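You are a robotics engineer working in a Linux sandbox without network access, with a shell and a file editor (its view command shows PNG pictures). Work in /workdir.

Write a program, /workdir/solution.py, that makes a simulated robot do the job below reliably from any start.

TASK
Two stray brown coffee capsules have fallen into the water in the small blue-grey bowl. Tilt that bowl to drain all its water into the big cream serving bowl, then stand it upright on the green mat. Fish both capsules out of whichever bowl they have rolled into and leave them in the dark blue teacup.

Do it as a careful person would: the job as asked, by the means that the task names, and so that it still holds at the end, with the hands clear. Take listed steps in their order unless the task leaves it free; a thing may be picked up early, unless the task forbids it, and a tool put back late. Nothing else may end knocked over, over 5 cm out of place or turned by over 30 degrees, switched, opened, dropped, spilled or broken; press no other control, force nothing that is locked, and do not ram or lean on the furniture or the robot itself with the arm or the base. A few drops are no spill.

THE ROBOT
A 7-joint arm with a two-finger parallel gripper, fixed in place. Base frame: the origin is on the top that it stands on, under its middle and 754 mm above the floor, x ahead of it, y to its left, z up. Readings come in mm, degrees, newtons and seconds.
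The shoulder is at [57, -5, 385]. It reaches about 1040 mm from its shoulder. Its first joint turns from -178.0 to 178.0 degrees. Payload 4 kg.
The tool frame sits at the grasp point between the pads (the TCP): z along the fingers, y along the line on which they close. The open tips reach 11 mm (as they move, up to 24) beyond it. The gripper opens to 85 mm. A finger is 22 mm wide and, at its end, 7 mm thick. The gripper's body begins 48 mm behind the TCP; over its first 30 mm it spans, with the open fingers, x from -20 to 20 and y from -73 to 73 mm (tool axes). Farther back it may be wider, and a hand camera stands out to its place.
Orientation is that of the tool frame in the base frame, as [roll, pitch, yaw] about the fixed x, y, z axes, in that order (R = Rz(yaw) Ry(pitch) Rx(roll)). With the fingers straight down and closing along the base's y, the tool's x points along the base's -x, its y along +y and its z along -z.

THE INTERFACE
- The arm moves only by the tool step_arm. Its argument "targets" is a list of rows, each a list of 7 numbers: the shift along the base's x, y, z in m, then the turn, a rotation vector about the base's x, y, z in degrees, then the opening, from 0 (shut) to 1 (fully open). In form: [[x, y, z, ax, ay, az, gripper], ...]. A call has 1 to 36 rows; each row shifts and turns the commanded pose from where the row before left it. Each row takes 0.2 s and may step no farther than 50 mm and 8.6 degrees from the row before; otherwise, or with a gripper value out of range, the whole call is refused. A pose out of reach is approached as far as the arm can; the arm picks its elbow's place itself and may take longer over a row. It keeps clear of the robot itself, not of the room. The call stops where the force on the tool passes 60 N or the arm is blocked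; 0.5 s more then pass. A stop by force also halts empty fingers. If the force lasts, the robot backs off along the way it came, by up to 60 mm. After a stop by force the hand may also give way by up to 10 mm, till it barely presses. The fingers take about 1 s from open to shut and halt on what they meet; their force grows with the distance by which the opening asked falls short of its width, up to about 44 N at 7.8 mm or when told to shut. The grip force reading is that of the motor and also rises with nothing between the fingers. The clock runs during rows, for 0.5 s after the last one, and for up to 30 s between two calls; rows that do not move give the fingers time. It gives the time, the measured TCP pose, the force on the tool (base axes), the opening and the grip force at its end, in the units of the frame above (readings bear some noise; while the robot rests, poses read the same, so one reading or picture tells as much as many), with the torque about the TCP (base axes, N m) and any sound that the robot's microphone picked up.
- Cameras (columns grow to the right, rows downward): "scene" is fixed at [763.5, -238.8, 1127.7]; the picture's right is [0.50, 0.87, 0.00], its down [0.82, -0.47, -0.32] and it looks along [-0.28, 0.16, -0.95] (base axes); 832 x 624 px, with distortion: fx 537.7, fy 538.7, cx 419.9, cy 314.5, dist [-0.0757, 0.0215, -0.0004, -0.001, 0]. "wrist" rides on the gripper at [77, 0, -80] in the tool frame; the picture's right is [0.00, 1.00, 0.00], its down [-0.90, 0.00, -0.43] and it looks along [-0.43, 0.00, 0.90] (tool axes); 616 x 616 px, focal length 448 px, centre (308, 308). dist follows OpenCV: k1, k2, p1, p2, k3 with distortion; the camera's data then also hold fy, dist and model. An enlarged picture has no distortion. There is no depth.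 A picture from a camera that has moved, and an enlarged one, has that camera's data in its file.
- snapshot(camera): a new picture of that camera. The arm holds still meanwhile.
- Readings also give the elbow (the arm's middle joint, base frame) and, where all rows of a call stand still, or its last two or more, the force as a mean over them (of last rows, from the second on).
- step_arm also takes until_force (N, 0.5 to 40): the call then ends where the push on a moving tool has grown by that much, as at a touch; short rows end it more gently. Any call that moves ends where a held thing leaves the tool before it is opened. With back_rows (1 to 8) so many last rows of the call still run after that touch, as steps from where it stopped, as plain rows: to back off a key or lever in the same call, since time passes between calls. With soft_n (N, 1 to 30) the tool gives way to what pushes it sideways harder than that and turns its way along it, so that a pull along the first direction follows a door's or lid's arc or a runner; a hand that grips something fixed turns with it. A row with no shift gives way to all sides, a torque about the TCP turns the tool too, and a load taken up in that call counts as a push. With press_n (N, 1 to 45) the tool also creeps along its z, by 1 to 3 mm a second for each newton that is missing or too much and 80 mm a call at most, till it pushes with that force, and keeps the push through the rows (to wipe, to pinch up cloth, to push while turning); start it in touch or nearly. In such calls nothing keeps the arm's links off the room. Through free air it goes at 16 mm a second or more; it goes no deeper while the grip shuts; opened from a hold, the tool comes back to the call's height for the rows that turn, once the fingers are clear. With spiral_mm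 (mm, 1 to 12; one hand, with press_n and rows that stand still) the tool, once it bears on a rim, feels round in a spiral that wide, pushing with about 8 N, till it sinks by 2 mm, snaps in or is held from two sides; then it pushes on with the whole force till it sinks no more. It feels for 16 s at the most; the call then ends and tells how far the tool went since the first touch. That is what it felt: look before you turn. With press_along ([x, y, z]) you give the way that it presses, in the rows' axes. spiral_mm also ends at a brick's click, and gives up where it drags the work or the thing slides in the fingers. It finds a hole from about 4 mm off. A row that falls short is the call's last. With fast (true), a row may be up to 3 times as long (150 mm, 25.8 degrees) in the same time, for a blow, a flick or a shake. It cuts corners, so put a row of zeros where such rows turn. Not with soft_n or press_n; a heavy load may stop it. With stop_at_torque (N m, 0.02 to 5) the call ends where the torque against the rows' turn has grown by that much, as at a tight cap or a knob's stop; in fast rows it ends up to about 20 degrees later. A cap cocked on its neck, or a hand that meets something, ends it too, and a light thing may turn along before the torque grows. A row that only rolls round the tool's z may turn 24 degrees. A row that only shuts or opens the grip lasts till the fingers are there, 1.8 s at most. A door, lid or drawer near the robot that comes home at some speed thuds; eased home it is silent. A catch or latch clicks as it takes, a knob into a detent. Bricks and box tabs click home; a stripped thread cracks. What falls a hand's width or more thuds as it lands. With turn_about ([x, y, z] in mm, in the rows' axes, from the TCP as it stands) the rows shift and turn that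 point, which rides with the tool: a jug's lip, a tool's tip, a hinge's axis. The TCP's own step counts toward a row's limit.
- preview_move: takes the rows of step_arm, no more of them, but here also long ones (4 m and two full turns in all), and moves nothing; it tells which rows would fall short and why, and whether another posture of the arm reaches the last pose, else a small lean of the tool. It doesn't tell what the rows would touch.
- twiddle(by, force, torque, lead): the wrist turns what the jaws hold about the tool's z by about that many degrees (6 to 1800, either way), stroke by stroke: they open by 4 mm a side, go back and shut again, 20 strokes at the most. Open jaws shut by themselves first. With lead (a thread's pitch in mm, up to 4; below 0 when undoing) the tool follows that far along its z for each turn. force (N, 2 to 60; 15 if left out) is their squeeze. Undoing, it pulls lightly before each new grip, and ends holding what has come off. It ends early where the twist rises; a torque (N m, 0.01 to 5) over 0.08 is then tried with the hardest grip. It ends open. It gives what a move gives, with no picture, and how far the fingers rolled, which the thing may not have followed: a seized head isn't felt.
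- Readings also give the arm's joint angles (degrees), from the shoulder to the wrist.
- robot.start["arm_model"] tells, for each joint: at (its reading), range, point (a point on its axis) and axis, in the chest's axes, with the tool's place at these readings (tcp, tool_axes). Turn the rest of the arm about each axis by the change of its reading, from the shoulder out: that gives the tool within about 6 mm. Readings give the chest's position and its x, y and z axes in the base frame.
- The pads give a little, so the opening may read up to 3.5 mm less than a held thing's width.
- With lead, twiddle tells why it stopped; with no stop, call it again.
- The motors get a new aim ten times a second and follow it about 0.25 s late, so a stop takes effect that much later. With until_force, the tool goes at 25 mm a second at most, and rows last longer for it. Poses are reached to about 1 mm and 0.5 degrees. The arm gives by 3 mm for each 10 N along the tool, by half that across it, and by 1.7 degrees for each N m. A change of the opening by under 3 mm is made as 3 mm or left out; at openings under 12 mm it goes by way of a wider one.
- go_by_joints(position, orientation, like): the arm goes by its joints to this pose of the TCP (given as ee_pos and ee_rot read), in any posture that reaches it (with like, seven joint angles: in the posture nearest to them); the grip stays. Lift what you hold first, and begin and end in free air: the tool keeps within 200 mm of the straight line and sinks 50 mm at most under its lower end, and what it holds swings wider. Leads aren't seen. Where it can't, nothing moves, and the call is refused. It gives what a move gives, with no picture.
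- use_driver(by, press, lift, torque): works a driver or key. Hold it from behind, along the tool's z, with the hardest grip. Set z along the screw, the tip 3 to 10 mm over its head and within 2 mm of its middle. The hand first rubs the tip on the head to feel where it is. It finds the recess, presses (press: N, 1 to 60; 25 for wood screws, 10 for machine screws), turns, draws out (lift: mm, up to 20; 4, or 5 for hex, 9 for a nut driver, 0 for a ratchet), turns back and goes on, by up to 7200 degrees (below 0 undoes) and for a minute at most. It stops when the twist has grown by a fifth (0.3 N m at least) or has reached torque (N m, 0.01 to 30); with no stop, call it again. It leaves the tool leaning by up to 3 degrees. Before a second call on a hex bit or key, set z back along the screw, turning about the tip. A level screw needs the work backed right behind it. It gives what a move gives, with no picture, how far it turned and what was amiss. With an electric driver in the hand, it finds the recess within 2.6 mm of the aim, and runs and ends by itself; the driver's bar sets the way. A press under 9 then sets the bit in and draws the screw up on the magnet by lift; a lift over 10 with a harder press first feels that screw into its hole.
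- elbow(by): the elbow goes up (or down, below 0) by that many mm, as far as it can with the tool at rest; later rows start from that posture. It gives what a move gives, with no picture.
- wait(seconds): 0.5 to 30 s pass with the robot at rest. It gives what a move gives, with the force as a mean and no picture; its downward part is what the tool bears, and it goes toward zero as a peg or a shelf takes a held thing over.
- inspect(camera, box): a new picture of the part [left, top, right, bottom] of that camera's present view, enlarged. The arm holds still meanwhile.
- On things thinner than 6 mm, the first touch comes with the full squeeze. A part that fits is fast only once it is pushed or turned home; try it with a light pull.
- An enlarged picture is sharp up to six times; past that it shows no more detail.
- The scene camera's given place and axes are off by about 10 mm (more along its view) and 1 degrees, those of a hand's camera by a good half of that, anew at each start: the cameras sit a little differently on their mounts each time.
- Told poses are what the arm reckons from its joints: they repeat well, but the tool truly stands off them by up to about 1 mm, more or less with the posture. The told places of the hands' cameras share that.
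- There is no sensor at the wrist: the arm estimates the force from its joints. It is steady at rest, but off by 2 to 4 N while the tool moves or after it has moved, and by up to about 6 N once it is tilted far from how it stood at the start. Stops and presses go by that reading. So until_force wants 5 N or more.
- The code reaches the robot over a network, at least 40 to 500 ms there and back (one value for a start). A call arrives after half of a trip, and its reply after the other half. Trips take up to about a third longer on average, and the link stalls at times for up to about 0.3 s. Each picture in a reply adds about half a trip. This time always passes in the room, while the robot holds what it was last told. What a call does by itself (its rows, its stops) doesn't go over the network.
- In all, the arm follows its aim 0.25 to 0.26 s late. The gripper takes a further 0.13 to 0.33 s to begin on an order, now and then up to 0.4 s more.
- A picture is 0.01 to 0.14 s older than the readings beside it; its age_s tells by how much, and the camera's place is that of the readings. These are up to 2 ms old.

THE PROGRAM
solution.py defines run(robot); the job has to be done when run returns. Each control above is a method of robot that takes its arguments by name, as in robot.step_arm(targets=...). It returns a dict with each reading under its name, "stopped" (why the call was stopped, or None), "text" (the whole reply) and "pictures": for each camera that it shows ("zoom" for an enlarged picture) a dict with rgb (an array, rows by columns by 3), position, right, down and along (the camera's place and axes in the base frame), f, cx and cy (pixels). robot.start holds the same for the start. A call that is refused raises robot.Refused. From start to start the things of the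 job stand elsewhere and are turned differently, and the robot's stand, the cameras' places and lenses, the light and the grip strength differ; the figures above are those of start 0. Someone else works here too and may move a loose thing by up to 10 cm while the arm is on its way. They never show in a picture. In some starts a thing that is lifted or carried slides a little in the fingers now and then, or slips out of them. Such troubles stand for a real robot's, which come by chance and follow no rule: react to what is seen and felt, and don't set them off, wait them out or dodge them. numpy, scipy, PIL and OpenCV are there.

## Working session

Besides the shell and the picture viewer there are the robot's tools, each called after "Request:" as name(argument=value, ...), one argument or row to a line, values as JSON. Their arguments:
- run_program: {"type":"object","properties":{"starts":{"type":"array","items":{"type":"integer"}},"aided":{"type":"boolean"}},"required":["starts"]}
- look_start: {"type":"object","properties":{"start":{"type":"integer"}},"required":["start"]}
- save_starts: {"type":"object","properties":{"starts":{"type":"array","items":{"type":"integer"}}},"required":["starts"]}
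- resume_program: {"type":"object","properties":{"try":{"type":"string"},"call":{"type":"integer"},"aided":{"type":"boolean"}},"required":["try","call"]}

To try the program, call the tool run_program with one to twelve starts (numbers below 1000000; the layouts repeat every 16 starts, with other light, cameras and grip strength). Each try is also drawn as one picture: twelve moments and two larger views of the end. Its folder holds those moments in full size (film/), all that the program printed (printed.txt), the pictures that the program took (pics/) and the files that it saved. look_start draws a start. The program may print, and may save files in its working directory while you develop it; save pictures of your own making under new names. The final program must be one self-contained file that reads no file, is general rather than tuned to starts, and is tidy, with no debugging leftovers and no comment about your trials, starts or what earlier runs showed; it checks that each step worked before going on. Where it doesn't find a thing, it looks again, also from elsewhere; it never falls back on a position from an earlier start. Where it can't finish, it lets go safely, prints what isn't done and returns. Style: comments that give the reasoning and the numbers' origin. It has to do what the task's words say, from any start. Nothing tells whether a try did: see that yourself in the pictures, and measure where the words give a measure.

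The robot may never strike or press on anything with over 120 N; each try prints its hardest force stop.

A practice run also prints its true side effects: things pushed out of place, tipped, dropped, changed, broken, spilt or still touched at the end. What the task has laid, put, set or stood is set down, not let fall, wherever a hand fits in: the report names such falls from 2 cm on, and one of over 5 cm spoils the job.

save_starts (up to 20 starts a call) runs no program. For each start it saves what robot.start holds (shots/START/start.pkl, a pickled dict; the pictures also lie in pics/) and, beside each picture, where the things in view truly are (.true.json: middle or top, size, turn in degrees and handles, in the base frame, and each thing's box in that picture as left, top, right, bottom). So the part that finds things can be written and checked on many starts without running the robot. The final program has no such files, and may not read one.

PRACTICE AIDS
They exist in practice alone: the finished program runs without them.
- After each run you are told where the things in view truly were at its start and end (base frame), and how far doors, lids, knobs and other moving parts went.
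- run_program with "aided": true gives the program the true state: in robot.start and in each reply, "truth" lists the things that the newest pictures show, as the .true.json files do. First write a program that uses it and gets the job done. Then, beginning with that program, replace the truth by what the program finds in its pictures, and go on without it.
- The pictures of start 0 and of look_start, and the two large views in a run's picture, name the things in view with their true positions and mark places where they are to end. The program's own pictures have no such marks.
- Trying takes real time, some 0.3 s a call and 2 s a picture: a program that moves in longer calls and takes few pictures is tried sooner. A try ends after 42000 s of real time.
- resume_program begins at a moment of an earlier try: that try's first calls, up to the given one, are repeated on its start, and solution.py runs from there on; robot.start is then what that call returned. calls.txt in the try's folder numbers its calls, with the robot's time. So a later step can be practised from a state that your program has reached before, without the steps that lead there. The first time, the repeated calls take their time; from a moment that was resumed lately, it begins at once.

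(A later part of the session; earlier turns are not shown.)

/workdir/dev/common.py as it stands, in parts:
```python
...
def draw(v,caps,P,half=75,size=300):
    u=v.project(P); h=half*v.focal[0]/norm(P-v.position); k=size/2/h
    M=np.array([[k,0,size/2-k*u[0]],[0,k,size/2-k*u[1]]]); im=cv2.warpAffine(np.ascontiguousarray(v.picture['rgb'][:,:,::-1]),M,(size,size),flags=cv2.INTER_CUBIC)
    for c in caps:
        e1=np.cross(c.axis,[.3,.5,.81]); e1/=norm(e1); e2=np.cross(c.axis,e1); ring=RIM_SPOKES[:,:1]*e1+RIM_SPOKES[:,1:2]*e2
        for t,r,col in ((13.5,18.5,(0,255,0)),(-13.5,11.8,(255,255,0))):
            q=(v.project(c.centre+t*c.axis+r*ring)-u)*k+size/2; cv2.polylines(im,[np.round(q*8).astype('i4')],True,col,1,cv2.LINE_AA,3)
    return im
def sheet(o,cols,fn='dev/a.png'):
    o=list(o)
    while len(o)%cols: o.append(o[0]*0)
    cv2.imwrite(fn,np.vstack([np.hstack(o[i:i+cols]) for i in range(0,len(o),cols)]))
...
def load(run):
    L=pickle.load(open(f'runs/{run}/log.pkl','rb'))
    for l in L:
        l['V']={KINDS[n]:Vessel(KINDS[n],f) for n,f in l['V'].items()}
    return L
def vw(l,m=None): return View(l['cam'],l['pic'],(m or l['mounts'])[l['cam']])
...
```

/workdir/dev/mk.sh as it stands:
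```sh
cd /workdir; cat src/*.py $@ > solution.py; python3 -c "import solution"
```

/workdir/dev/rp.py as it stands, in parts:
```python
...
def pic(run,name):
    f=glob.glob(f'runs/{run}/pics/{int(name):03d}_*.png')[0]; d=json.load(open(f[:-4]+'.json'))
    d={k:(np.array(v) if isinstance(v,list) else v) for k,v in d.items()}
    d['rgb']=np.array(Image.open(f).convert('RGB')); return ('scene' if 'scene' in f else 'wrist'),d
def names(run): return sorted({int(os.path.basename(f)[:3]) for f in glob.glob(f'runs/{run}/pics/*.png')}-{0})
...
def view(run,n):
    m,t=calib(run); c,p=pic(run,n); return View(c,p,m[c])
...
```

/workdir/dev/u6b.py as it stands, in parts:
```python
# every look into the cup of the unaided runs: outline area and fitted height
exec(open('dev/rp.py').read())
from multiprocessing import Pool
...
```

```bash
cd /workdir && sh dev/mk.sh && diff dev/solution_v4.py solution.py; awk 'length>100' solution.py; cat dev/hook.py; sed -n 1,45p runs/027_start8/log.txt | cut -c1-260
```

```text
321a322,324
>     sight = view.position - vessel.rim
>     if angle_between(sight / norm(sight), UP) > 45:     # more of its background than of it
>         return 0.0
332c335
< def find_vessel(view, kind, floor, area=WORK_AREA, least_share=0.45):
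---
> def find_vessel(view, kind, floor, area, least_share=0.45):
554,556c557,563
< def count_capsules(views, cup):
<     """Two in the cup lie too close for the model, but the area of their outline tells: 640 to
<     1230 square mm for one, as it lies or stands, and 1470 or more for two."""
---
> def cup_contents(views, cup):
>     """How many capsules lie in the cup, and a list with the capsule if it is just one.
> 
>     Two lie too close for the model, but the area of their outline tells: one alone gives 640
>     to 1230 square mm, as it lies or stands. Where one hides the other, its height tells: alone
>     its middle comes to rest within 26 of the foot, and on top of the other at over 40.
>     """
561c568,572
<     return int(np.searchsorted([300, 1350], area))
---
>     count = int(np.searchsorted([300, 1350], area))
>     seen = capsules_in(views, cup, 1) if count == 1 else []
>     if seen and seen[0].centre[2] > cup.foot[2] + 35:
>         return 2, []
>     return count, seen
1002,1003c1013,1016
<             for kind in (SMALL, SERVING, CUP):
<                 found[kind] = found.get(kind) or find_vessel(view, kind, self.table)
---
>             # The sugar bowl's lid makes up to 0.7 of the cup's rim, and may stand by its handle.
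>             for kind, share in ((SMALL, 0.45), (SERVING, 0.45), (CUP, 0.75)):
>                 if not found.get(kind):
>                     found[kind] = find_vessel(view, kind, self.table, WORK_AREA, share)
1164,1165c1177
<         self.count = count_capsules(views, self.vessels[CUP])
<         self.in_cup = capsules_in(views, self.vessels[CUP], 1) if self.count == 1 else []
---
>         self.count, self.in_cup = cup_contents(views, self.vessels[CUP])


# ---- dev hook
import pickle, time, traceback, sys
np.set_printoptions(precision=1, suppress=True, linewidth=200)
class Spy:
    def __init__(s, r): s.r=r; s.start=r.start; s.Refused=r.Refused; s.log=[]; s.last=r.start; s.lines=[]; s.cpu=time.process_time()
    def __getattr__(s, n):
        def f(**k):
            dt=time.process_time()-s.cpu
            out=getattr(s.r,n)(**k)
            fr=sys._getframe(1); who=[]; job=None
            while fr:
                o=fr.f_locals.get('self')
                if isinstance(o,Job): who.append(fr.f_code.co_name); job=o
                fr=fr.f_back
            who='<'.join(who[:2])
            if 'ee_pos' in out: s.last=out
            if out.get('pictures'):
                s.log.append(dict(name=who,cam=k['camera'],pic=dict(list(out['pictures'].values())[0]),p=np.array(s.last['ee_pos']),R=turn('xyz',s.last['ee_rot']),truth=out.get('truth'),w=s.last['grip_width'],
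                    mounts=dict(job.arm.mounts),table=job.table,V={k.name:v.foot for k,v in job.vessels.items()},mat=job.mat,call=len(s.lines)+1))
                s.lines.append(f"{len(s.lines)+1} {who} cpu{dt:.1f} PIC#{len(s.log)-1} {k['camera']} "+' '.join(f"{x['name'][:7]}{x['centre']}/{x['tilt']}" for x in out.get('truth') or [] if x['name'][:7] in ('washing','serving','coffee ','teacup')).replace('.0','').replace(', ',','))
            else:
                t=k.get('targets')
                s.lines.append(f"{len(s.lines)+1} {who} cpu{dt:.1f} {n[:4]} {len(t) if t else ''} t{out['time_s']:.0f} {np.array(out['ee_pos'])} {np.round(out['ee_rot']).astype(int)} F{np.array(out['contact_force'])} ask{t[0][6]*85 if t else -1:.0f} w{out['grip_width']} f{out['finger_force']} q{np.round(out['joint angles']).astype(int)} {out['stopped'] or ''} {out.get('sound') or ''}")
            s.cpu=time.process_time()
            return out
        return f
_run=run
def run(robot):
    s=Spy(robot)
    try: _run(s)
    except Exception: print(traceback.format_exc()[-600:])
    pickle.dump(s.log,open('log.pkl','wb')); open('log.txt','w').write('\n'.join(s.lines)+'\n')
1 overviews<look_over cpu0.0 go_b  t8 [ 401.5 -330.   384.9] [-180    0  -44] F[ 0.  -0.5  0.5] ask-1 w85.2 f0.1 q[-42  24   4  80  -2  76   2]  
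2 overviews<look_over cpu0.0 PIC#0 scene washing[437,33,25]/0 serving[690,39,45]/0 coffee [456,34,32]/64 teacup[756,263,26]/0 coffee [417,31,32]/63
3 survey<work cpu1.8 step 6 t13 [ 432.9 -117.2  329.4] [180   0 -17] F[ 1.3 -1.7  0.7] ask85 w85.2 f0.1 q[-25  16 -10 102   3  62  -3]  
4 survey<work cpu0.0 step 14 t16 [464.5  97.  273.6] [-180    0   79] F[ 0.3 -1.1  0.4] ask85 w85.2 f0.2 q[-10  27 -33 103  18  55  48]  
5 survey<work cpu0.0 wait  t17 [464.4  96.9 273.5] [180   0  79] F[ 0.3 -1.3  0.4] ask-1 w85.2 f0.0 q[-10  27 -33 103  18  55  48]  
6 survey<work cpu0.0 PIC#1 wrist washing[437,33,25]/0 serving[690,39,45]/0 coffee [456,34,32]/64 teacup[756,263,26]/0 coffee [417,31,32]/63 teacup[483,367,26]/0
7 survey<work cpu0.2 step 11 t20 [443.8  57.1 217.7] [180 -10   9] F[ 0.2 -0.8 -0.2] ask85 w85.2 f0.0 q[  0  22 -10 123   9  26  -9]  
8 survey<work cpu0.0 wait  t21 [443.6  57.4 217. ] [180 -10   9] F[ 0.3 -0.2 -0.1] ask-1 w85.2 f0.0 q[  0  22 -11 123   9  26  -9]  
9 survey<work cpu0.0 PIC#2 wrist washing[437,33,25]/0 serving[690,39,45]/0 coffee [456,34,32]/64 teacup[756,263,26]/0 coffee [417,31,32]/63
10 survey<work cpu0.2 step 11 t25 [473.8  26.3 273. ] [180   0 -61] F[ 0.8 -0.1 -0.1] ask85 w85.2 f0.0 q[ 10  23   8 104  -4  53 -61]  
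11 survey<work cpu0.0 wait  t26 [473.9  26.2 273. ] [180   0 -61] F[ 0.7 -0.1  0. ] ask-1 w85.2 f0.1 q[  9  23   8 104  -4  53 -61]  
12 survey<work cpu0.0 PIC#3 wrist washing[437,33,25]/0 serving[690,39,45]/0 coffee [456,34,32]/64 teacup[756,263,26]/0 coffee [417,31,32]/63
13 survey<work cpu0.2 step 7 t28 [667.2  83.4 416.3] [-161  -16  -38] F[ 0.1 -1.5 -0.1] ask85 w85.2 f0.2 q[  7  25   1  78  -5  53 -39]  
14 survey<work cpu0.0 wait  t29 [666.7  83.3 416.8] [-160  -16  -39] F[ 0.2 -0.5  0. ] ask-1 w85.2 f0.1 q[  7  25   1  78  -5  53 -39]  
15 survey<work cpu0.0 PIC#4 wrist washing[437,33,25]/0 serving[690,39,45]/0 coffee [456,34,32]/64 teacup[756,263,26]/0 coffee [417,31,32]/63
16 survey<work cpu0.2 step 7 t32 [561.   49.8 313.3] [-180  -45    6] F[ 1.1 -2.2  0.5] ask85 w85.2 f0.0 q[ 13  15   9 131  16 -11 -16]  
17 survey<work cpu0.0 wait  t33 [561.4  49.6 313.5] [-180  -45    6] F[ 1.3 -1.6  0.7] ask-1 w85.2 f0.0 q[ 13  15   9 131  16 -11 -16]  
18 survey<work cpu0.0 PIC#5 wrist washing[437,33,25]/0 serving[690,39,45]/0 coffee [456,34,32]/64 teacup[756,263,26]/0 coffee [417,31,32]/63
19 survey<work cpu0.2 step 7 t36 [690.6 245.2 210.9] [-180  -40   21] F[ 1.3 -1.4 -0.6] ask85 w85.2 f0.1 q[ 22  42   1 100  14  -2 -15]  
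20 survey<work cpu0.0 wait  t37 [690.8 244.3 211. ] [-180  -40   21] F[ 0.8 -1.  -0.7] ask-1 w85.2 f0.0 q[ 22  42   1 100  14  -2 -14]  
21 survey<work cpu0.0 PIC#6 wrist washing[437,33,25]/0 serving[690,39,45]/0 coffee [456,34,32]/64 teacup[756,263,26]/0 coffee [417,31,32]/63
22 survey<work cpu0.2 step 7 t40 [633.3 214.9 415.6] [160 -16  67] F[ 1.9 -0.4 -0.5] ask85 w85.2 f0.1 q[  5  28 -29  78  23  55  27]  
23 survey<work cpu0.0 wait  t41 [633.2 214.8 415.7] [160 -16  67] F[ 1.9 -0.4 -0.5] ask-1 w85.2 f0.0 q[  5  28 -29  78  23  55  27]  
24 survey<work cpu0.0 PIC#7 wrist washing[437,33,25]/0 serving[690,39,45]/0 coffee [456,34,32]/64 teacup[756,263,26]/0 coffee [417,31,32]/63
25 survey<work cpu0.3 step 8 t43 [576.9 118.6 482.1] [-180  -25   13] F[ 1.7 -0.4  0.3] ask85 w85.2 f0.1 q[ -3  13 -20  84   7  59  -6]  
26 survey<work cpu0.0 wait  t44 [577.2 119.1 482.2] [180 -25  13] F[1.4 0.1 0.4] ask-1 w85.2 f0.0 q[ -3  13 -20  84   7  59  -5]  
27 survey<work cpu0.0 PIC#8 wrist washing[437,33,25]/0 serving[690,39,45]/0 coffee [456,34,32]/64 teacup[756,263,26]/0 coffee [417,31,32]/63
28 overviews<look_over cpu0.3 go_b  t48 [ 402.2 -329.9  384.9] [-180    0  -44] F[0.9 1.3 0.5] ask-1 w85.2 f0.1 q[-41  24   5  80  -2  76   2]  
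29 overviews<look_over cpu0.0 PIC#9 scene washing[437,33,25]/0 serving[690,39,45]/0 coffee [456,34,32]/64 teacup[756,263,26]/0 coffee [417,31,32]/63
30 take_bowl<move_bowl cpu2.0 step 13 t54 [427.9 132.2 180. ] [160   0   5] F[ 0.3 -0.1  0.1] ask34 w34.5 f0.0 q[ 26  36 -10 108  31  50 -53]  
31 take_bowl<move_bowl cpu0.0 step 3 t55 [427.9 131.8  98.3] [160   0   5] F[ 0.2 -1.7  1.1] ask34 w34.5 f0.1 q[ 29  46  -7 110  36  40 -60]  
32 take_bowl<move_bowl cpu0.0 PIC#10 wrist washing[437,33,25]/0 serving[690,39,45]/0 coffee [456,34,32]/64 teacup[756,263,26]/0 coffee [417,31,32]/63
33 take_bowl<move_bowl cpu0.1 step 6 t59 [429.5 108.4  32.5] [160   0   5] F[-0.3 -1.2  1.1] ask34 w34.5 f0.0 q[ 30  55  -1 111  41  29 -64]  
34 take_bowl<move_bowl cpu0.0 step 1 t61 [429.2 108.7  32.3] [160   0   5] F[-0.8 -1.5  0.2] ask0 w6.3 f26.7 q[ 30  54  -1 112  41  29 -64]  
35 take_bowl<move_bowl cpu0.0 step 6 t63 [429.6 108.9  47.4] [160   0   5] F[ 0.7 -1.2 -6.6] ask0 w6.9 f26.7 q[ 29  53  -2 112  40  31 -63]  
36 take_bowl<move_bowl cpu0.0 step 10 t65 [429.4 108.3 163.6] [161   0   5] F[ 1.  -0.8 -7.7] ask0 w4.5 f24.2 q[ 23  37 -10 111  33  46 -53]  
37 check_hold<take_bowl cpu0.0 PIC#11 scene washing[438,31,157]/4 serving[690,39,45]/0 coffee [466,11,157]/61 teacup[756,263,26]/0 coffee [409,-4,158]/62 teacup[483,367,26]/0
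38 check_hold<take_bowl cpu0.0 PIC#12 wrist washing[438,31,157]/4 serving[690,39,45]/0 coffee [466,11,157]/61 teacup[756,263,26]/0 coffee [408,-6,157]/61 teacup[483,367,26]/0
39 tilt_bowl<line_up cpu0.5 step 22 t71 [642.8 132.6 168.9] [162  -2  69] F[-0.3 -1.3 -7.2] ask0 w4.5 f24.2 q[  1  48 -28  90  50  41  13]  
40 check_hold<line_up cpu0.0 PIC#13 scene washing[715,106,160]/3 serving[690,39,45]/0 coffee [754,123,162]/65 teacup[756,263,26]/0 coffee [732,60,160]/66 teacup[483,367,26]/0
41 check_hold<line_up cpu0.0 PIC#14 wrist washing[716,106,160]/3 serving[690,39,45]/0 coffee [754,123,160]/64 teacup[756,263,26]/0 coffee [731,60,159]/64 teacup[483,367,26]/0
42 tilt_bowl<drain cpu0.5 step 5 t74 [641.2 133.9 162. ] [163  -8  68] F[ 1.7 -0.9 -7.1] ask0 w4.5 f24.3 q[ -3  48 -29  94  51  33  11]  
43 tilt_bowl<drain cpu0.0 step 8 t76 [640.  132.4 159.5] [163 -18  68] F[ 1.9 -1.5 -5.7] ask0 w4.5 f24.3 q[ -9  47 -30 100  54  19   8]  
44 tilt_bowl<drain cpu0.0 step 8 t79 [639.6 128.8 156.4] [163 -28  68] F[ 0.6 -0.9 -6.5] ask0 w4.5 f24.6 q[-16  48 -32 106  70   6  -5]  
45 tilt_bowl<drain cpu0.0 step 12 t82 [636.6 117.  148. ] [163 -43  68] F[ 0.7 -1.3 -4.8] ask0 w4.5 f24.6 q[-17  51 -18 112  63 -24   4]  
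```

```bash
cd /workdir && cp solution.py dev/solution_v5.py && cat > dev/u11.py <<'E'
exec(open('dev/common.py').read())
L=load('027_start8'); o=[]
for i in (9,11,13,15):
    o.append(draw(vw(L[i]),[],np.array([480,0,0.]),260,400))
for i in (10,12,14,16):
    o.append(cv2.resize(np.ascontiguousarray(L[i]['pic']['rgb'][:,:,::-1]),(400,400),interpolation=cv2.INTER_AREA))
sheet(o,4)
E
python3 dev/u11.py
```

```text
(no output)
```

View /workdir/dev/a.png

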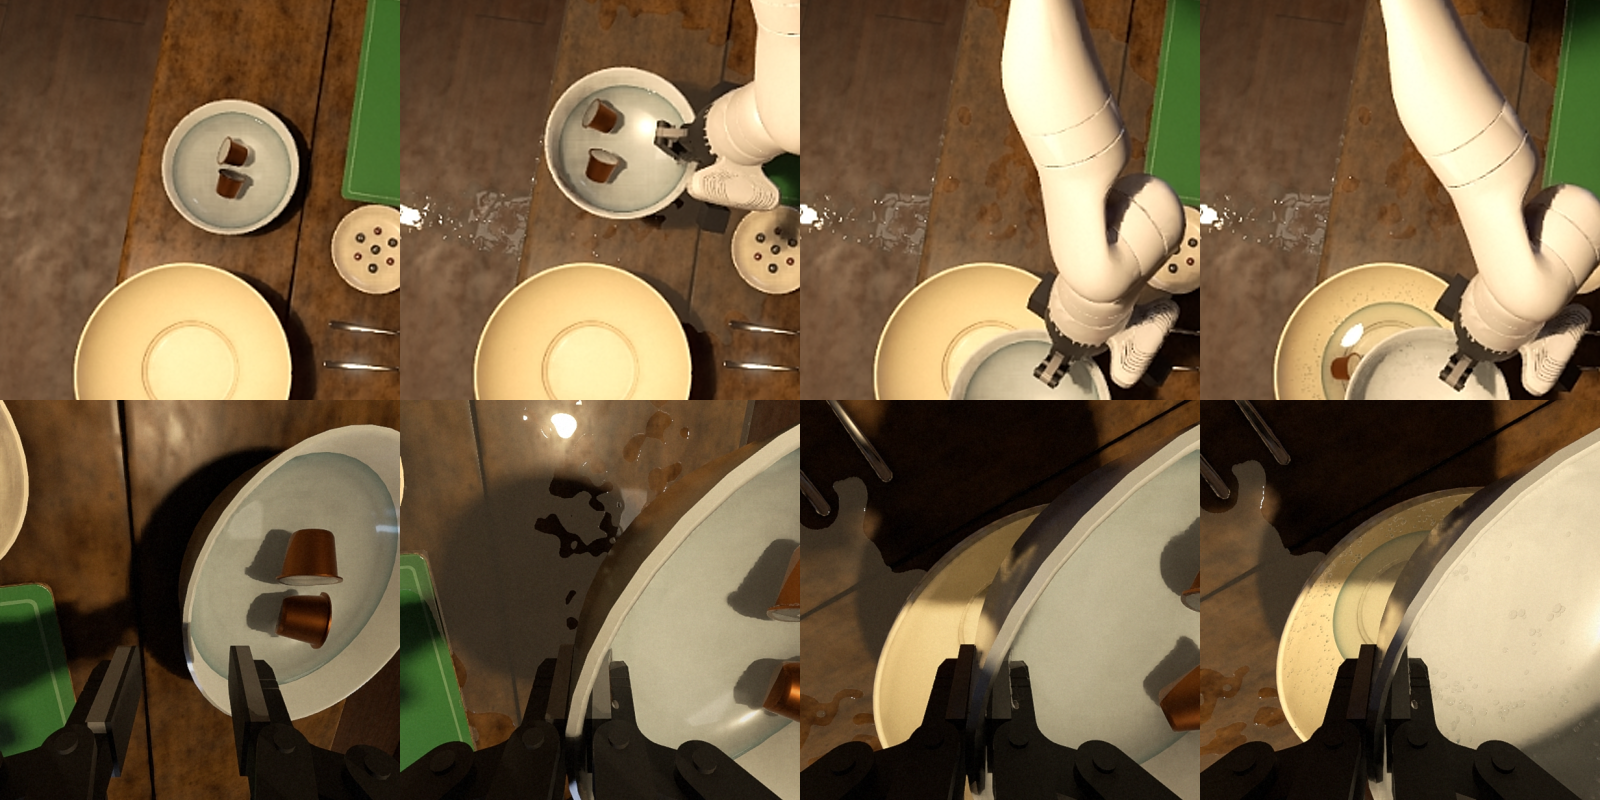

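Request:
run_program(
  starts=[134,135,136,137,138,139,140,141],
)

```text
start 134: the program ran to its end; ended at 274 s after 142 calls; force stops 0; side effects: none; picture: runs/031_start134/film.png
truly, at the start (base frame, mm): washing-up bowl middle [422.0, 39.0, 27.0], turned 4.0 degrees; serving bowl middle [719.0, 50.0, 47.0], turned 179.0 degrees; table mat top [271.0, 280.0, 3.0], turned 4.0 degrees; coffee capsule middle [441.0, 40.0, 28.0], turned -19.0 degrees; teacup middle [722.0, 296.0, 28.0], turned 3.0 degrees; coffee capsule middle [401.0, 38.0, 28.0], turned -16.0 degrees
truly, at the end (base frame, mm): washing-up bowl middle [273.0, 279.0, 33.0], turned -78.0 degrees; serving bowl middle [719.0, 50.0, 47.0], turned 179.0 degrees; table mat top [271.0, 280.0, 3.0], turned 4.0 degrees; coffee capsule middle [708.0, 301.0, 19.0], turned 115.0 degrees; teacup middle [722.0, 296.0, 28.0], turned 3.0 degrees; coffee capsule middle [727.0, 295.0, 40.0], turned -71.0 degrees
truly, parts that move: clip jar clasp turns from 0 (shut) to 140 (open) degrees: 0 at the start, 0 to 0 on the way, 0 at the end; clip jar lid turns from 0 (shut) to 215 (open) degrees: -0 at the start, -0 to -0 on the way, -0 at the end

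start 135: the program ran to its end; ended at 278 s after 141 calls; force stops 0; side effects: none; picture: runs/031_start135/film.png
truly, at the start (base frame, mm): washing-up bowl middle [448.0, -63.0, 29.0], turned -7.0 degrees; serving bowl middle [791.0, -121.0, 48.0], turned -179.0 degrees; table mat top [343.0, 201.0, 4.0], turned -7.0 degrees; coffee capsule middle [467.0, -66.0, 35.0], turned -5.0 degrees; teacup middle [842.0, 111.0, 29.0], turned 81.0 degrees; coffee capsule middle [427.0, -61.0, 35.0], turned -24.0 degrees; blueberry middle [526.0, 103.0, 8.0], turned 153.0 degrees; redcurrant middle [550.0, 100.0, 7.0], turned -167.0 degrees; redcurrant middle [516.0, 125.0, 7.0], turned 113.0 degrees; blueberry middle [540.0, 122.0, 8.0], turned -127.0 degrees; berry dish middle [540.0, 122.0, 9.0], turned -7.0 degrees; blueberry middle [564.0, 119.0, 8.0], turned -7.0 degrees; blueberry middle [531.0, 144.0, 8.0], turned 73.0 degrees; redcurrant middle [555.0, 141.0, 7.0], turned 33.0 degrees
truly, at the end (base frame, mm): washing-up bowl middle [340.0, 203.0, 35.0], turned -95.0 degrees; serving bowl middle [791.0, -121.0, 48.0], turned -179.0 degrees; table mat top [343.0, 201.0, 4.0], turned -7.0 degrees; coffee capsule middle [852.0, 114.0, 42.0], turned -34.0 degrees; teacup middle [842.0, 111.0, 29.0], turned 81.0 degrees; coffee capsule middle [848.0, 95.0, 21.0], turned -58.0 degrees
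truly, parts that move: clip jar clasp turns from 0 (shut) to 140 (open) degrees: 0 at the start, 0 to 0 on the way, 0 at the end

start 136: the program ran to its end; ended at 298 s after 176 calls; force stops 0; side effects: spilled 80 ml or g; something was spilt; picture: runs/031_start136/film.png
truly, at the start (base frame, mm): washing-up bowl middle [437.0, 33.0, 27.0], turned 4.0 degrees; serving bowl middle [690.0, 39.0, 47.0], turned -171.0 degrees; table mat top [284.0, 272.0, 3.0], turned 4.0 degrees; coffee capsule middle [457.0, 34.0, 32.0], turned -18.0 degrees; teacup middle [756.0, 263.0, 28.0], turned 162.0 degrees; coffee capsule middle [417.0, 31.0, 32.0], turned -8.0 degrees; blueberry middle [482.0, 211.0, 7.0], turned 164.0 degrees; redcurrant middle [506.0, 213.0, 6.0], turned -156.0 degrees; redcurrant middle [469.0, 231.0, 6.0], turned 124.0 degrees; blueberry middle [492.0, 232.0, 7.0], turned -116.0 degrees; berry dish middle [492.0, 232.0, 7.0], turned 4.0 degrees; blueberry middle [516.0, 234.0, 7.0], turned 4.0 degrees; blueberry middle [479.0, 252.0, 7.0], turned 84.0 degrees; redcurrant middle [503.0, 254.0, 6.0], turned 44.0 degrees; teaspoon middle [590.0, 265.0, 4.0], turned 94.0 degrees; teacup middle [483.0, 367.0, 28.0], turned -26.0 degrees
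truly, at the end (base frame, mm): washing-up bowl middle [281.0, 273.0, 33.0], turned -80.0 degrees; serving bowl middle [690.0, 39.0, 47.0], turned -171.0 degrees; table mat top [284.0, 272.0, 3.0], turned 4.0 degrees; coffee capsule middle [765.0, 261.0, 19.0], turned 167.0 degrees; teacup middle [756.0, 263.0, 28.0], turned 162.0 degrees; coffee capsule middle [784.0, 264.0, 43.0], turned -11.0 degrees
truly, parts that move: clip jar clasp turns from 0 (shut) to 140 (open) degrees: 0 at the start, 0 to 0 on the way, 0 at the end; clip jar lid turns from 0 (shut) to 215 (open) degrees: -0 at the start, -0 to -0 on the way, -0 at the end; lighter trigger slides from 0 (shut) to 9 (open) mm: -0 at the start, -0 to -0 on the way, -0 at the end
While putting both capsules into the teacup: it slipped out of the fingers.

start 137: the program ran to its end; ended at 248 s after 143 calls; force stops 0; side effects: none; picture: runs/031_start137/film.png
truly, at the start (base frame, mm): washing-up bowl middle [477.0, 15.0, 26.0], turned 0.0 degrees; serving bowl middle [747.0, 25.0, 46.0], turned 0.0 degrees; table mat top [342.0, 264.0, 2.0], turned 0.0 degrees; coffee capsule middle [497.0, 14.0, 26.0], turned -23.0 degrees; teacup middle [838.0, 238.0, 27.0], turned -153.0 degrees; coffee capsule middle [457.0, 14.0, 26.0], turned -19.0 degrees
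truly, at the end (base frame, mm): washing-up bowl middle [336.0, 265.0, 32.0], turned -86.0 degrees; serving bowl middle [747.0, 25.0, 46.0], turned 0.0 degrees; table mat top [342.0, 264.0, 2.0], turned 0.0 degrees; coffee capsule middle [839.0, 259.0, 38.0], turned -171.0 degrees; teacup middle [838.0, 238.0, 27.0], turned -153.0 degrees; coffee capsule middle [852.0, 242.0, 18.0], turned 106.0 degrees
truly, parts that move: clip jar clasp turns from 0 (shut) to 140 (open) degrees: 0 at the start, 0 to 0 on the way, 0 at the end; clip jar lid turns from 0 (shut) to 215 (open) degrees: -0 at the start, -0 to -0 on the way, -0 at the end

start 138: the program ran to its end; ended at 346 s after 162 calls; force stops 0; side effects: none; picture: runs/031_start138/film.png
truly, at the start (base frame, mm): washing-up bowl middle [471.0, 44.0, 31.0], turned 5.0 degrees; serving bowl middle [781.0, 51.0, 50.0], turned 93.0 degrees; table mat top [315.0, 281.0, 6.0], turned 5.0 degrees; coffee capsule middle [491.0, 46.0, 35.0], turned -18.0 degrees; teacup middle [792.0, 295.0, 31.0], turned -169.0 degrees; coffee capsule middle [451.0, 42.0, 35.0], turned -14.0 degrees; clip jar clasp middle [345.0, 463.0, 64.0], turned to 0.0 degrees (shut 0.0, open 140.0); water jug middle [509.0, 534.0, 105.0], turned -5.0 degrees; teacup middle [512.0, 379.0, 31.0], turned -25.0 degrees; clip jar lid middle [340.0, 511.0, 66.0], turned to -0.0 degrees (shut 0.0, open 215.0); wine glass middle [211.0, 443.0, 79.0], turned 5.0 degrees; blueberry middle [510.0, 264.0, 10.0], turned 85.0 degrees; redcurrant middle [500.0, 242.0, 9.0], turned 125.0 degrees; redcurrant middle [534.0, 266.0, 9.0], turned 45.0 degrees; blueberry middle [524.0, 244.0, 10.0], turned -115.0 degrees;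 table mat middle [315.0, 281.0, 3.0], turned 5.0 degrees
truly, at the end (base frame, mm): washing-up bowl middle [318.0, 280.0, 37.0], turned -83.0 degrees; serving bowl middle [781.0, 51.0, 50.0], turned 93.0 degrees; table mat top [315.0, 281.0, 6.0], turned 5.0 degrees; coffee capsule middle [811.0, 298.0, 26.0], turned 145.0 degrees; teacup middle [792.0, 295.0, 31.0], turned -169.0 degrees; coffee capsule middle [789.0, 290.0, 43.0], turned 146.0 degrees
truly, parts that move: clip jar clasp turns from 0 (shut) to 140 (open) degrees: 0 at the start, 0 to 0 on the way, 0 at the end; clip jar lid turns from 0 (shut) to 215 (open) degrees: -0 at the start, -0 to -0 on the way, -0 at the end
While putting both capsules into the teacup: it slipped out of the fingers.

start 139: the program ran to its end; ended at 266 s after 140 calls; force stops 0; side effects: none; picture: runs/031_start139/film.png
truly, at the start (base frame, mm): washing-up bowl middle [420.0, -21.0, 25.0], turned -1.0 degrees; serving bowl middle [690.0, -16.0, 45.0], turned -1.0 degrees; table mat top [290.0, 231.0, 1.0], turned -1.0 degrees; coffee capsule middle [440.0, -22.0, 26.0], turned -24.0 degrees; teacup middle [777.0, 182.0, 26.0], turned -160.0 degrees; coffee capsule middle [400.0, -21.0, 26.0], turned -20.0 degrees
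truly, at the end (base frame, mm): washing-up bowl middle [291.0, 230.0, 31.0], turned -84.0 degrees; serving bowl middle [690.0, -16.0, 45.0], turned -1.0 degrees; table mat top [290.0, 231.0, 1.0], turned -1.0 degrees; coffee capsule middle [783.0, 188.0, 16.0], turned 172.0 degrees; teacup middle [777.0, 182.0, 26.0], turned -160.0 degrees; coffee capsule middle [772.0, 180.0, 43.0], turned -106.0 degrees
truly, parts that move: clip jar clasp turns from 0 (shut) to 140 (open) degrees: 0 at the start, 0 to 0 on the way, 0 at the end; clip jar lid turns from 0 (shut) to 215 (open) degrees: -0 at the start, -0 to -0 on the way, -0 at the end

start 140: the program ran to its end; ended at 249 s after 147 calls; force stops 0; side effects: none; picture: runs/031_start140/film.png
truly, at the start (base frame, mm): washing-up bowl middle [441.0, -2.0, 30.0], turned 1.0 degrees; serving bowl middle [735.0, -8.0, 49.0], turned 81.0 degrees; table mat top [302.0, 246.0, 5.0], turned 1.0 degrees; coffee capsule middle [461.0, -2.0, 36.0], turned -18.0 degrees; teacup middle [742.0, 234.0, 30.0], turned -89.0 degrees; coffee capsule middle [421.0, -3.0, 36.0], turned -1.0 degrees; wine glass middle [209.0, 414.0, 78.0], turned 1.0 degrees; clip jar clasp middle [344.0, 424.0, 63.0], turned to 0.0 degrees (shut 0.0, open 140.0)
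truly, at the end (base frame, mm): washing-up bowl middle [303.0, 244.0, 36.0], turned -85.0 degrees; serving bowl middle [735.0, -8.0, 49.0], turned 81.0 degrees; table mat top [302.0, 246.0, 5.0], turned 1.0 degrees; coffee capsule middle [759.0, 249.0, 45.0], turned 152.0 degrees; teacup middle [742.0, 234.0, 30.0], turned -89.0 degrees; coffee capsule middle [740.0, 245.0, 22.0], turned 112.0 degrees
truly, parts that move: clip jar clasp turns from 0 (shut) to 140 (open) degrees: 0 at the start, 0 to 0 on the way, 0 at the end; clip jar lid turns from 0 (shut) to 215 (open) degrees: -0 at the start, -0 to -0 on the way, -0 at the end; lighter trigger slides from 0 (shut) to 9 (open) mm: -0 at the start, -0 to -0 on the way, -0 at the end

start 141: the program ran to its end; ended at 255 s after 149 calls; force stops 0; side effects: none; picture: runs/031_start141/film.png
truly, at the start (base frame, mm): washing-up bowl middle [448.0, -22.0, 27.0], turned 1.0 degrees; serving bowl middle [717.0, -8.0, 47.0], turned 1.0 degrees; table mat top [308.0, 225.0, 3.0], turned 1.0 degrees; coffee capsule middle [467.0, -22.0, 30.0], turned -21.0 degrees; teacup middle [773.0, 198.0, 28.0], turned -114.0 degrees; coffee capsule middle [427.0, -23.0, 30.0], turned -18.0 degrees
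truly, at the end (base frame, mm): washing-up bowl middle [308.0, 224.0, 33.0], turned -87.0 degrees; serving bowl middle [717.0, -8.0, 47.0], turned 1.0 degrees; table mat top [308.0, 225.0, 3.0], turned 1.0 degrees; coffee capsule middle [765.0, 205.0, 33.0], turned 149.0 degrees; teacup middle [773.0, 198.0, 28.0], turned -114.0 degrees; coffee capsule middle [789.0, 212.0, 20.0], turned 104.0 degrees
truly, parts that move: clip jar clasp turns from 0 (shut) to 140 (open) degrees: 0 at the start, 0 to 0 on the way, 0 at the end; clip jar lid turns from 0 (shut) to 215 (open) degrees: -0 at the start, -0 to -0 on the way, -0 at the end
```

```bash
cd /workdir && cat > dev/u12.py <<'E'
exec(open('dev/rp.py').read())
run=sys.argv[1]; N=names(run); k=[i for i,n in enumerate(N) if pic(run,n)[0]=='scene'][1]
N=N[k:k+10]; print(N); o=[]
for n in N:
    v=view(run,n)
    if v.camera=='scene': o.append(draw(v,[],np.array([480,0,0.]),260,400)); cv2.putText(o[-1],str(n),(5,20),0,.7,(0,255,255),2)
o=o[:4]
for n in N:
    v=view(run,n)
    if v.camera=='wrist': o.append(cv2.resize(np.ascontiguousarray(v.picture['rgb'][:,:,::-1]),(400,400),interpolation=cv2.INTER_AREA)); cv2.putText(o[-1],str(n),(5,20),0,.7,(0,255,255),2)
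sheet(o[:8],4)
E
python3 dev/u12.py 031_start136; sed -n 26,56p runs/031_start136/calls.txt | tr '\n' ';'
```

```text
[36, 40, 47, 48, 51, 52, 69, 70, 74, 75]
26 42.7 s wait;27 42.7 s snapshot;28 46.1 s go_by_joints;29 46.1 s snapshot;30 51.8 s step_arm;31 53.5 s step_arm;32 53.6 s snapshot;33 57.1 s step_arm;34 58.6 s step_arm;35 60.4 s step_arm;36 63.0 s step_arm;37 63.0 s snapshot;38 63.1 s snapshot;39 68.5 s step_arm;40 68.6 s snapshot;41 68.7 s snapshot;42 71.5 s step_arm;43 74.0 s step_arm;44 77.1 s step_arm;45 80.5 s step_arm;46 83.5 s step_arm;47 86.6 s step_arm;48 90.0 s step_arm;49 93.0 s wait;50 95.1 s step_arm;51 96.8 s step_arm;52 98.6 s step_arm;53 98.7 s snapshot;54 98.7 s snapshot;55 102.9 s step_arm;56 106.3 s step_arm;
```

View /workdir/dev/a.png

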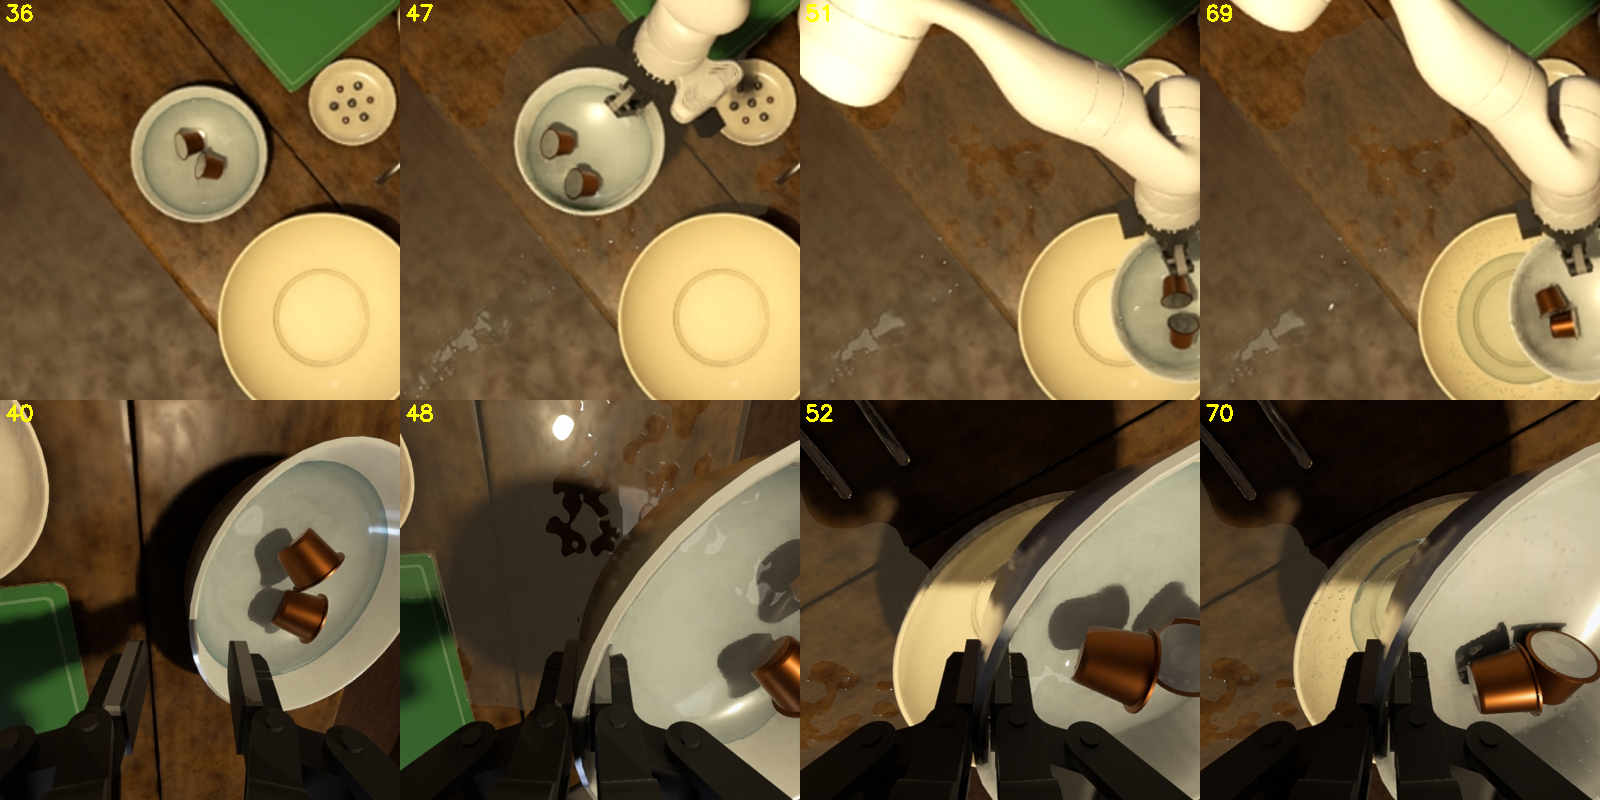

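```bash
cd /workdir && for r in runs/*/; do [ -f $r/log.txt ] || continue; s=$(grep -E "take_bowl<|tilt_bowl<|carry<" $r/log.txt | grep ask0 | sed -E 's/.* w([0-9.]+) f([0-9.]+).*/\1/' | tr '\n' ' '); f=$(grep -E "take_bowl<" $r/log.txt | grep ask0 | head -1 | sed -E 's/.* f([0-9.]+) .*/\1/'); [ -n "$s" ] && echo "$(basename $r) f$f: $s" | cut -c1-150; done | tail -45; cat runs/026_start117/printed.txt | head -40 | cut -c1-200
```

```text
009_start0 f40.5: 4.1 4.1 4.1 
009_start3 f31.4: 4.0 4.0 4.0 4.0 4.0 4.0 
010_start0 f41.0: 4.4 4.1 4.1 
010_start3 f31.4: 4.0 4.0 4.0 4.0 4.0 4.0 4.0 4.0 4.0 
012_start0 f41.7: 4.8 5.2 5.2 4.1 4.1 4.1 4.1 4.1 4.1 4.1 4.1 4.1 4.1 4.1 4.1 4.1 4.1 4.1 4.1 4.1 4.1 4.1 4.1 4.1 4.1 
012_start2 f39.4: 3.8 3.8 3.8 
012_start5 f22.8: 3.9 3.9 3.9 3.9 3.9 3.9 3.9 3.9 3.9 3.9 3.9 3.9 3.9 3.9 3.9 3.9 3.9 
012_start6 f40.1: 4.0 4.0 4.0 4.0 4.0 4.0 4.0 4.0 4.0 4.0 4.0 4.0 4.0 4.0 4.0 4.0 4.0 4.0 4.0 
013_start10 f21.6: 4.0 4.0 6.8 4.0 4.0 0.0 0.0 4.0 4.0 4.0 4.0 4.0 4.0 4.0 4.0 4.0 4.0 4.0 4.0 4.0 4.0 4.0 4.0 4.0 4.0 
013_start2 f39.5: 3.8 3.8 3.8 3.8 3.8 3.8 3.8 3.8 3.8 3.8 3.8 3.8 3.8 3.8 3.8 3.8 3.8 3.8 
013_start5 f22.8: 3.9 3.9 3.9 3.9 3.9 4.5 3.9 3.9 3.9 3.9 3.9 3.9 3.9 3.9 3.9 3.9 3.9 3.9 
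013_start7 f22.6: 4.0 4.0 4.0 4.0 4.0 4.0 4.0 4.0 4.0 4.0 4.0 4.0 4.0 4.0 4.0 4.0 4.0 4.0 
014_start0 f41.6: 4.4 4.8 4.8 4.1 4.1 4.1 4.1 4.1 4.1 4.1 4.1 4.1 4.1 4.1 4.1 4.1 4.1 4.1 
014_start11 f25.5: 4.0 4.0 4.0 4.0 4.0 4.0 4.0 4.0 4.0 4.0 4.0 4.0 4.0 4.0 4.0 4.0 4.0 4.0 
014_start12 f23.1: 4.0 4.0 4.0 4.0 4.0 4.0 4.0 4.0 4.0 4.0 4.0 4.0 4.0 4.0 4.0 4.0 4.0 4.0 
014_start7 f22.5: 4.0 4.0 4.0 4.0 4.0 4.0 4.0 4.0 4.0 4.0 4.0 4.0 4.0 4.0 4.0 4.0 4.0 4.0 
016_start1 f42.3: 3.9 3.9 3.9 3.9 3.9 3.9 3.9 3.9 3.9 3.9 3.9 3.9 3.9 3.9 3.9 3.9 3.9 3.9 3.9 3.9 3.9 
016_start11 f24.8: 4.0 4.0 4.0 4.0 4.0 4.0 4.0 4.0 4.0 4.0 4.0 4.0 4.0 4.0 4.0 4.0 4.0 4.0 
016_start13 f40.1: 4.6 4.6 4.6 4.6 4.6 4.6 4.6 4.6 4.6 4.6 4.6 4.6 4.6 4.6 4.6 4.6 4.6 4.6 
016_start14 f27.2: 4.0 4.0 4.0 4.0 4.0 4.0 4.0 4.0 4.0 4.0 4.0 4.0 4.0 4.0 4.0 4.0 4.0 4.0 
016_start15 f31.9: 4.0 4.0 4.0 4.0 4.0 4.0 4.0 4.0 4.0 4.0 4.0 4.0 4.0 4.0 4.0 4.0 4.0 4.0 
016_start4 f34.2: 4.0 4.0 4.0 4.0 4.0 4.0 4.0 4.0 4.0 4.0 4.0 4.0 4.0 4.0 4.0 4.0 4.0 4.0 
016_start6 f40.6: 4.0 4.0 4.0 4.0 4.0 4.0 4.0 4.0 4.0 4.0 4.0 4.0 4.0 4.0 4.0 4.0 4.0 4.0 
016_start9 f37.1: 4.0 4.0 0.0 0.0 4.0 4.0 4.0 4.0 4.0 4.0 4.0 4.0 4.0 4.0 4.0 4.0 4.0 4.0 4.0 4.0 4.0 4.0 
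017_start15 f31.7: 4.0 4.0 4.0 4.0 4.0 4.0 4.0 4.0 4.0 4.0 4.0 4.0 4.0 4.0 4.0 4.0 4.0 4.0 
017_start2 f39.5: 3.8 3.8 3.8 3.8 3.8 3.8 3.8 3.8 3.8 3.8 3.8 3.8 3.8 3.8 3.8 3.8 3.8 3.8 
017_start3 f32.2: 4.0 4.0 4.0 4.0 4.0 4.0 4.0 4.0 4.0 4.0 4.0 4.0 4.0 4.0 4.0 4.0 4.0 4.0 4.0 4.0 4.0 4.0 4.0 4.0 
017_start4 f34.4: 4.0 4.0 4.0 4.0 4.0 4.0 4.0 4.0 4.0 4.0 4.0 4.0 4.0 4.0 4.0 4.0 4.0 4.0 
027_start10 f24.6: 7.1 7.1 7.1 7.1 7.1 7.1 7.1 7.1 7.1 7.1 7.1 7.1 7.1 6.8 6.8 4.7 4.7 4.7 
027_start114 f23.9: 6.7 6.7 6.7 6.7 6.7 6.7 6.7 6.7 6.7 6.7 6.7 6.7 6.7 6.7 6.7 6.7 6.7 6.7 
027_start117 f23.0: 6.9 7.1 7.1 4.8 4.8 4.8 4.1 4.1 4.1 4.1 4.1 4.1 4.1 4.1 4.1 4.1 4.1 4.1 
027_start8 f26.7: 6.3 6.9 4.5 4.5 4.5 4.5 4.5 4.5 4.5 4.5 4.5 3.9 3.9 3.9 3.9 3.9 3.9 3.9 
027_start9 f39.2: 5.9 5.9 5.9 5.9 5.9 5.9 5.9 5.9 5.9 5.9 5.9 5.9 5.9 5.9 5.6 4.0 4.0 4.0 
== 38 0 [467.9  -7.6  -8.3] [469.4  70.1  37.5]
in [469.2  69.8  37.5] w 25.6 f 0.0 [ 1.9 -0.3  0.4] [ 0.6  1.8 -0.7]  
grip [470.2  70.2  37.7] w 4.1 f 19.8 [ 2.8 -0.2 -0.5] [-0.6 -1.   1.4] [([469.0, -8.0, 23.0], 0)] 
up [469.9  69.5  58. ] w 4.1 f 19.9 [ 0.3  0.3 -9.7] [ 2.6  0.5 -1.8] [([468.0, -9.0, 42.0], 1)] 
== 44 2.6 [466.8  -8.   -8.3] [468.3  68.4  31.6]
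in [468.1  68.5  32. ] w 26.0 f 0.1 [0.7 0.5 0.9] [-1.8  3.3 -2.5]  
grip [468.2  68.6  31.9] w 6.0 f 22.6 [0.8 0.4 0.7] [-2.4  3.2 -3.6] [([468.0, -8.0, 23.0], 0)] 
up [468.3  69.   51.8] w 6.0 f 22.6 [ 0.5 -0.6 -9. ] [ 3.6  2.9 -2. ] [([468.0, -8.0, 40.0], 2)] 
== 47 5.3 [466.6  -8.6  -8.3] [468.2  67.2  28.6]
in [467.8  67.1  29.2] w 26.0 f 0.1 [0.  0.4 0.5] [-0.3  2.8  0.7]  
grip [467.7  67.3  28.8] w 7.1 f 22.9 [0.4 2.2 0.2] [-0.9  2.6 -0.7] [([468.0, -9.0, 23.0], 0)] 
up [468.6  66.8  48.6] w 7.1 f 23.3 [-0.5  0.2 -9.1] [ 3.4  1.6 -1.1] [([469.0, -9.0, 40.0], 3)] 
== 50 8 [467.8  -9.1  -8.3] [469.5  65.8  25.7]
in [469.3  65.6  25.2] w 26.0 f 0.1 [0.8 0.7 0.8] [-2.3  4.8  0.6]  
grip [469.4  66.1  25.3] w 8.4 f 23.3 [0.8 1.9 0.3] [-4.9  4.9  1.2] [([469.0, -9.0, 23.0], 0)] 
up [469.5  65.1  45.9] w 6.4 f 22.8 [ 0.7  0.7 -8.6] [2.2 3.2 0.1] [([468.0, -12.0, 41.0], 2)] 
== 47 0 [466.2 -12.4  -8.3] [468.5  63.2  28.7]
in [468.5  62.1  29. ] w 26.5 f 0.1 [0.9 0.2 0.8] [-1.1  2.1 -0.4]  
grip [468.6  62.   29.2] w 8.4 f 22.8 [ 1.1 -0.2  0.8] [-3.   0.6 -1.6] [([468.0, -12.0, 23.0], 0)] 
up [468.3  63.1  47.1] w 7.1 f 23.5 [ 1.7  1.3 -8.3] [ 0.1  2.2 -1.5] [([467.0, -12.0, 30.0], 8)] 
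== 28 0 [466.5 -11.5  -8.3] [468.8  68.5  47.2]
in [468.5  68.   47.5] w 26.5 f 0.1 [0.  1.1 0.1] [-0.8  1.9  0. ]  
grip [468.2  68.4  47.3] w 4.1 f 19.9 [ 0.6  2.6 -0.4] [-0.6 -0.3  2.1] [([468.0, -12.0, 23.0], 0)] 
up [468.1  68.5  67.7] w 4.1 f 20.1 [ 0.3 -0.2 -9.3] [ 3.6  1.4 -2.8] [([468.0, -12.0, 42.0], 2)] 
== 24 0 [467.4 -11.8  -8.3] [469.7  69.2  51.1]
in [469.6  68.8  51.9] w 26.0 f 0.0 [-0.2  0.6  0.3] [-0.8  0.3  0.3]  
grip [469.5  69.2  51.8] w 4.1 f 19.8 [-0.3  2.  -0.6] [-2.5 -2.7  0.1] [([468.0, -12.0, 23.0], 0)] 
up [469.4  69.6  72. ] w 5.2 f 21.3 [-1.5  0.5 -9.6] [ 4.7 -0.8 -0.4] [([468.0, -10.0, 37.0], 5)] 
== 20 0 [466.9 -11.9  -8.3] [469.3  70.   55. ]
in [468.5  70.1  56. ] w 26.0 f 0.0 [-0.2  0.9  0.9] [-1.1  1.4 -0.2]  
grip [468.4  70.5  55.9] w 4.1 f 20.1 [0.5 2.3 2.2] [-0.8  6.1 -0.8] [([468.0, -12.0, 23.0], 0)] 
up [468.4  70.   76. ] w 6.4 f 22.1 [ 0.3  1.2 -8.1] [ 1.8  1.1 -1.2] [([468.0, -9.0, 31.0], 9)] 
```

```bash
cd /workdir && cat > dev/u13.py <<'E'
# the fingers after the first lift, in all runs with the deep hold
exec(open('dev/rp.py').read())
o=[]
for r in sorted(glob.glob('runs/02[89]*')+glob.glob('runs/03*')):
    run=r.split('/')[1]; N=names(run); sc=[i for i,n in enumerate(N) if glob.glob(f'{r}/pics/{n:03d}_scene.png')]
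    im=pic(run,N[sc[2]+1])[1]['rgb'][330:616,190:430,::-1].copy(); cv2.putText(im,run[-3:],(5,20),0,.7,(0,255,255),2); o.append(cv2.resize(im,None,fx=.8,fy=.8))
sheet(o,8)
E
python3 dev/u13.py
```

```text
(no output)
```

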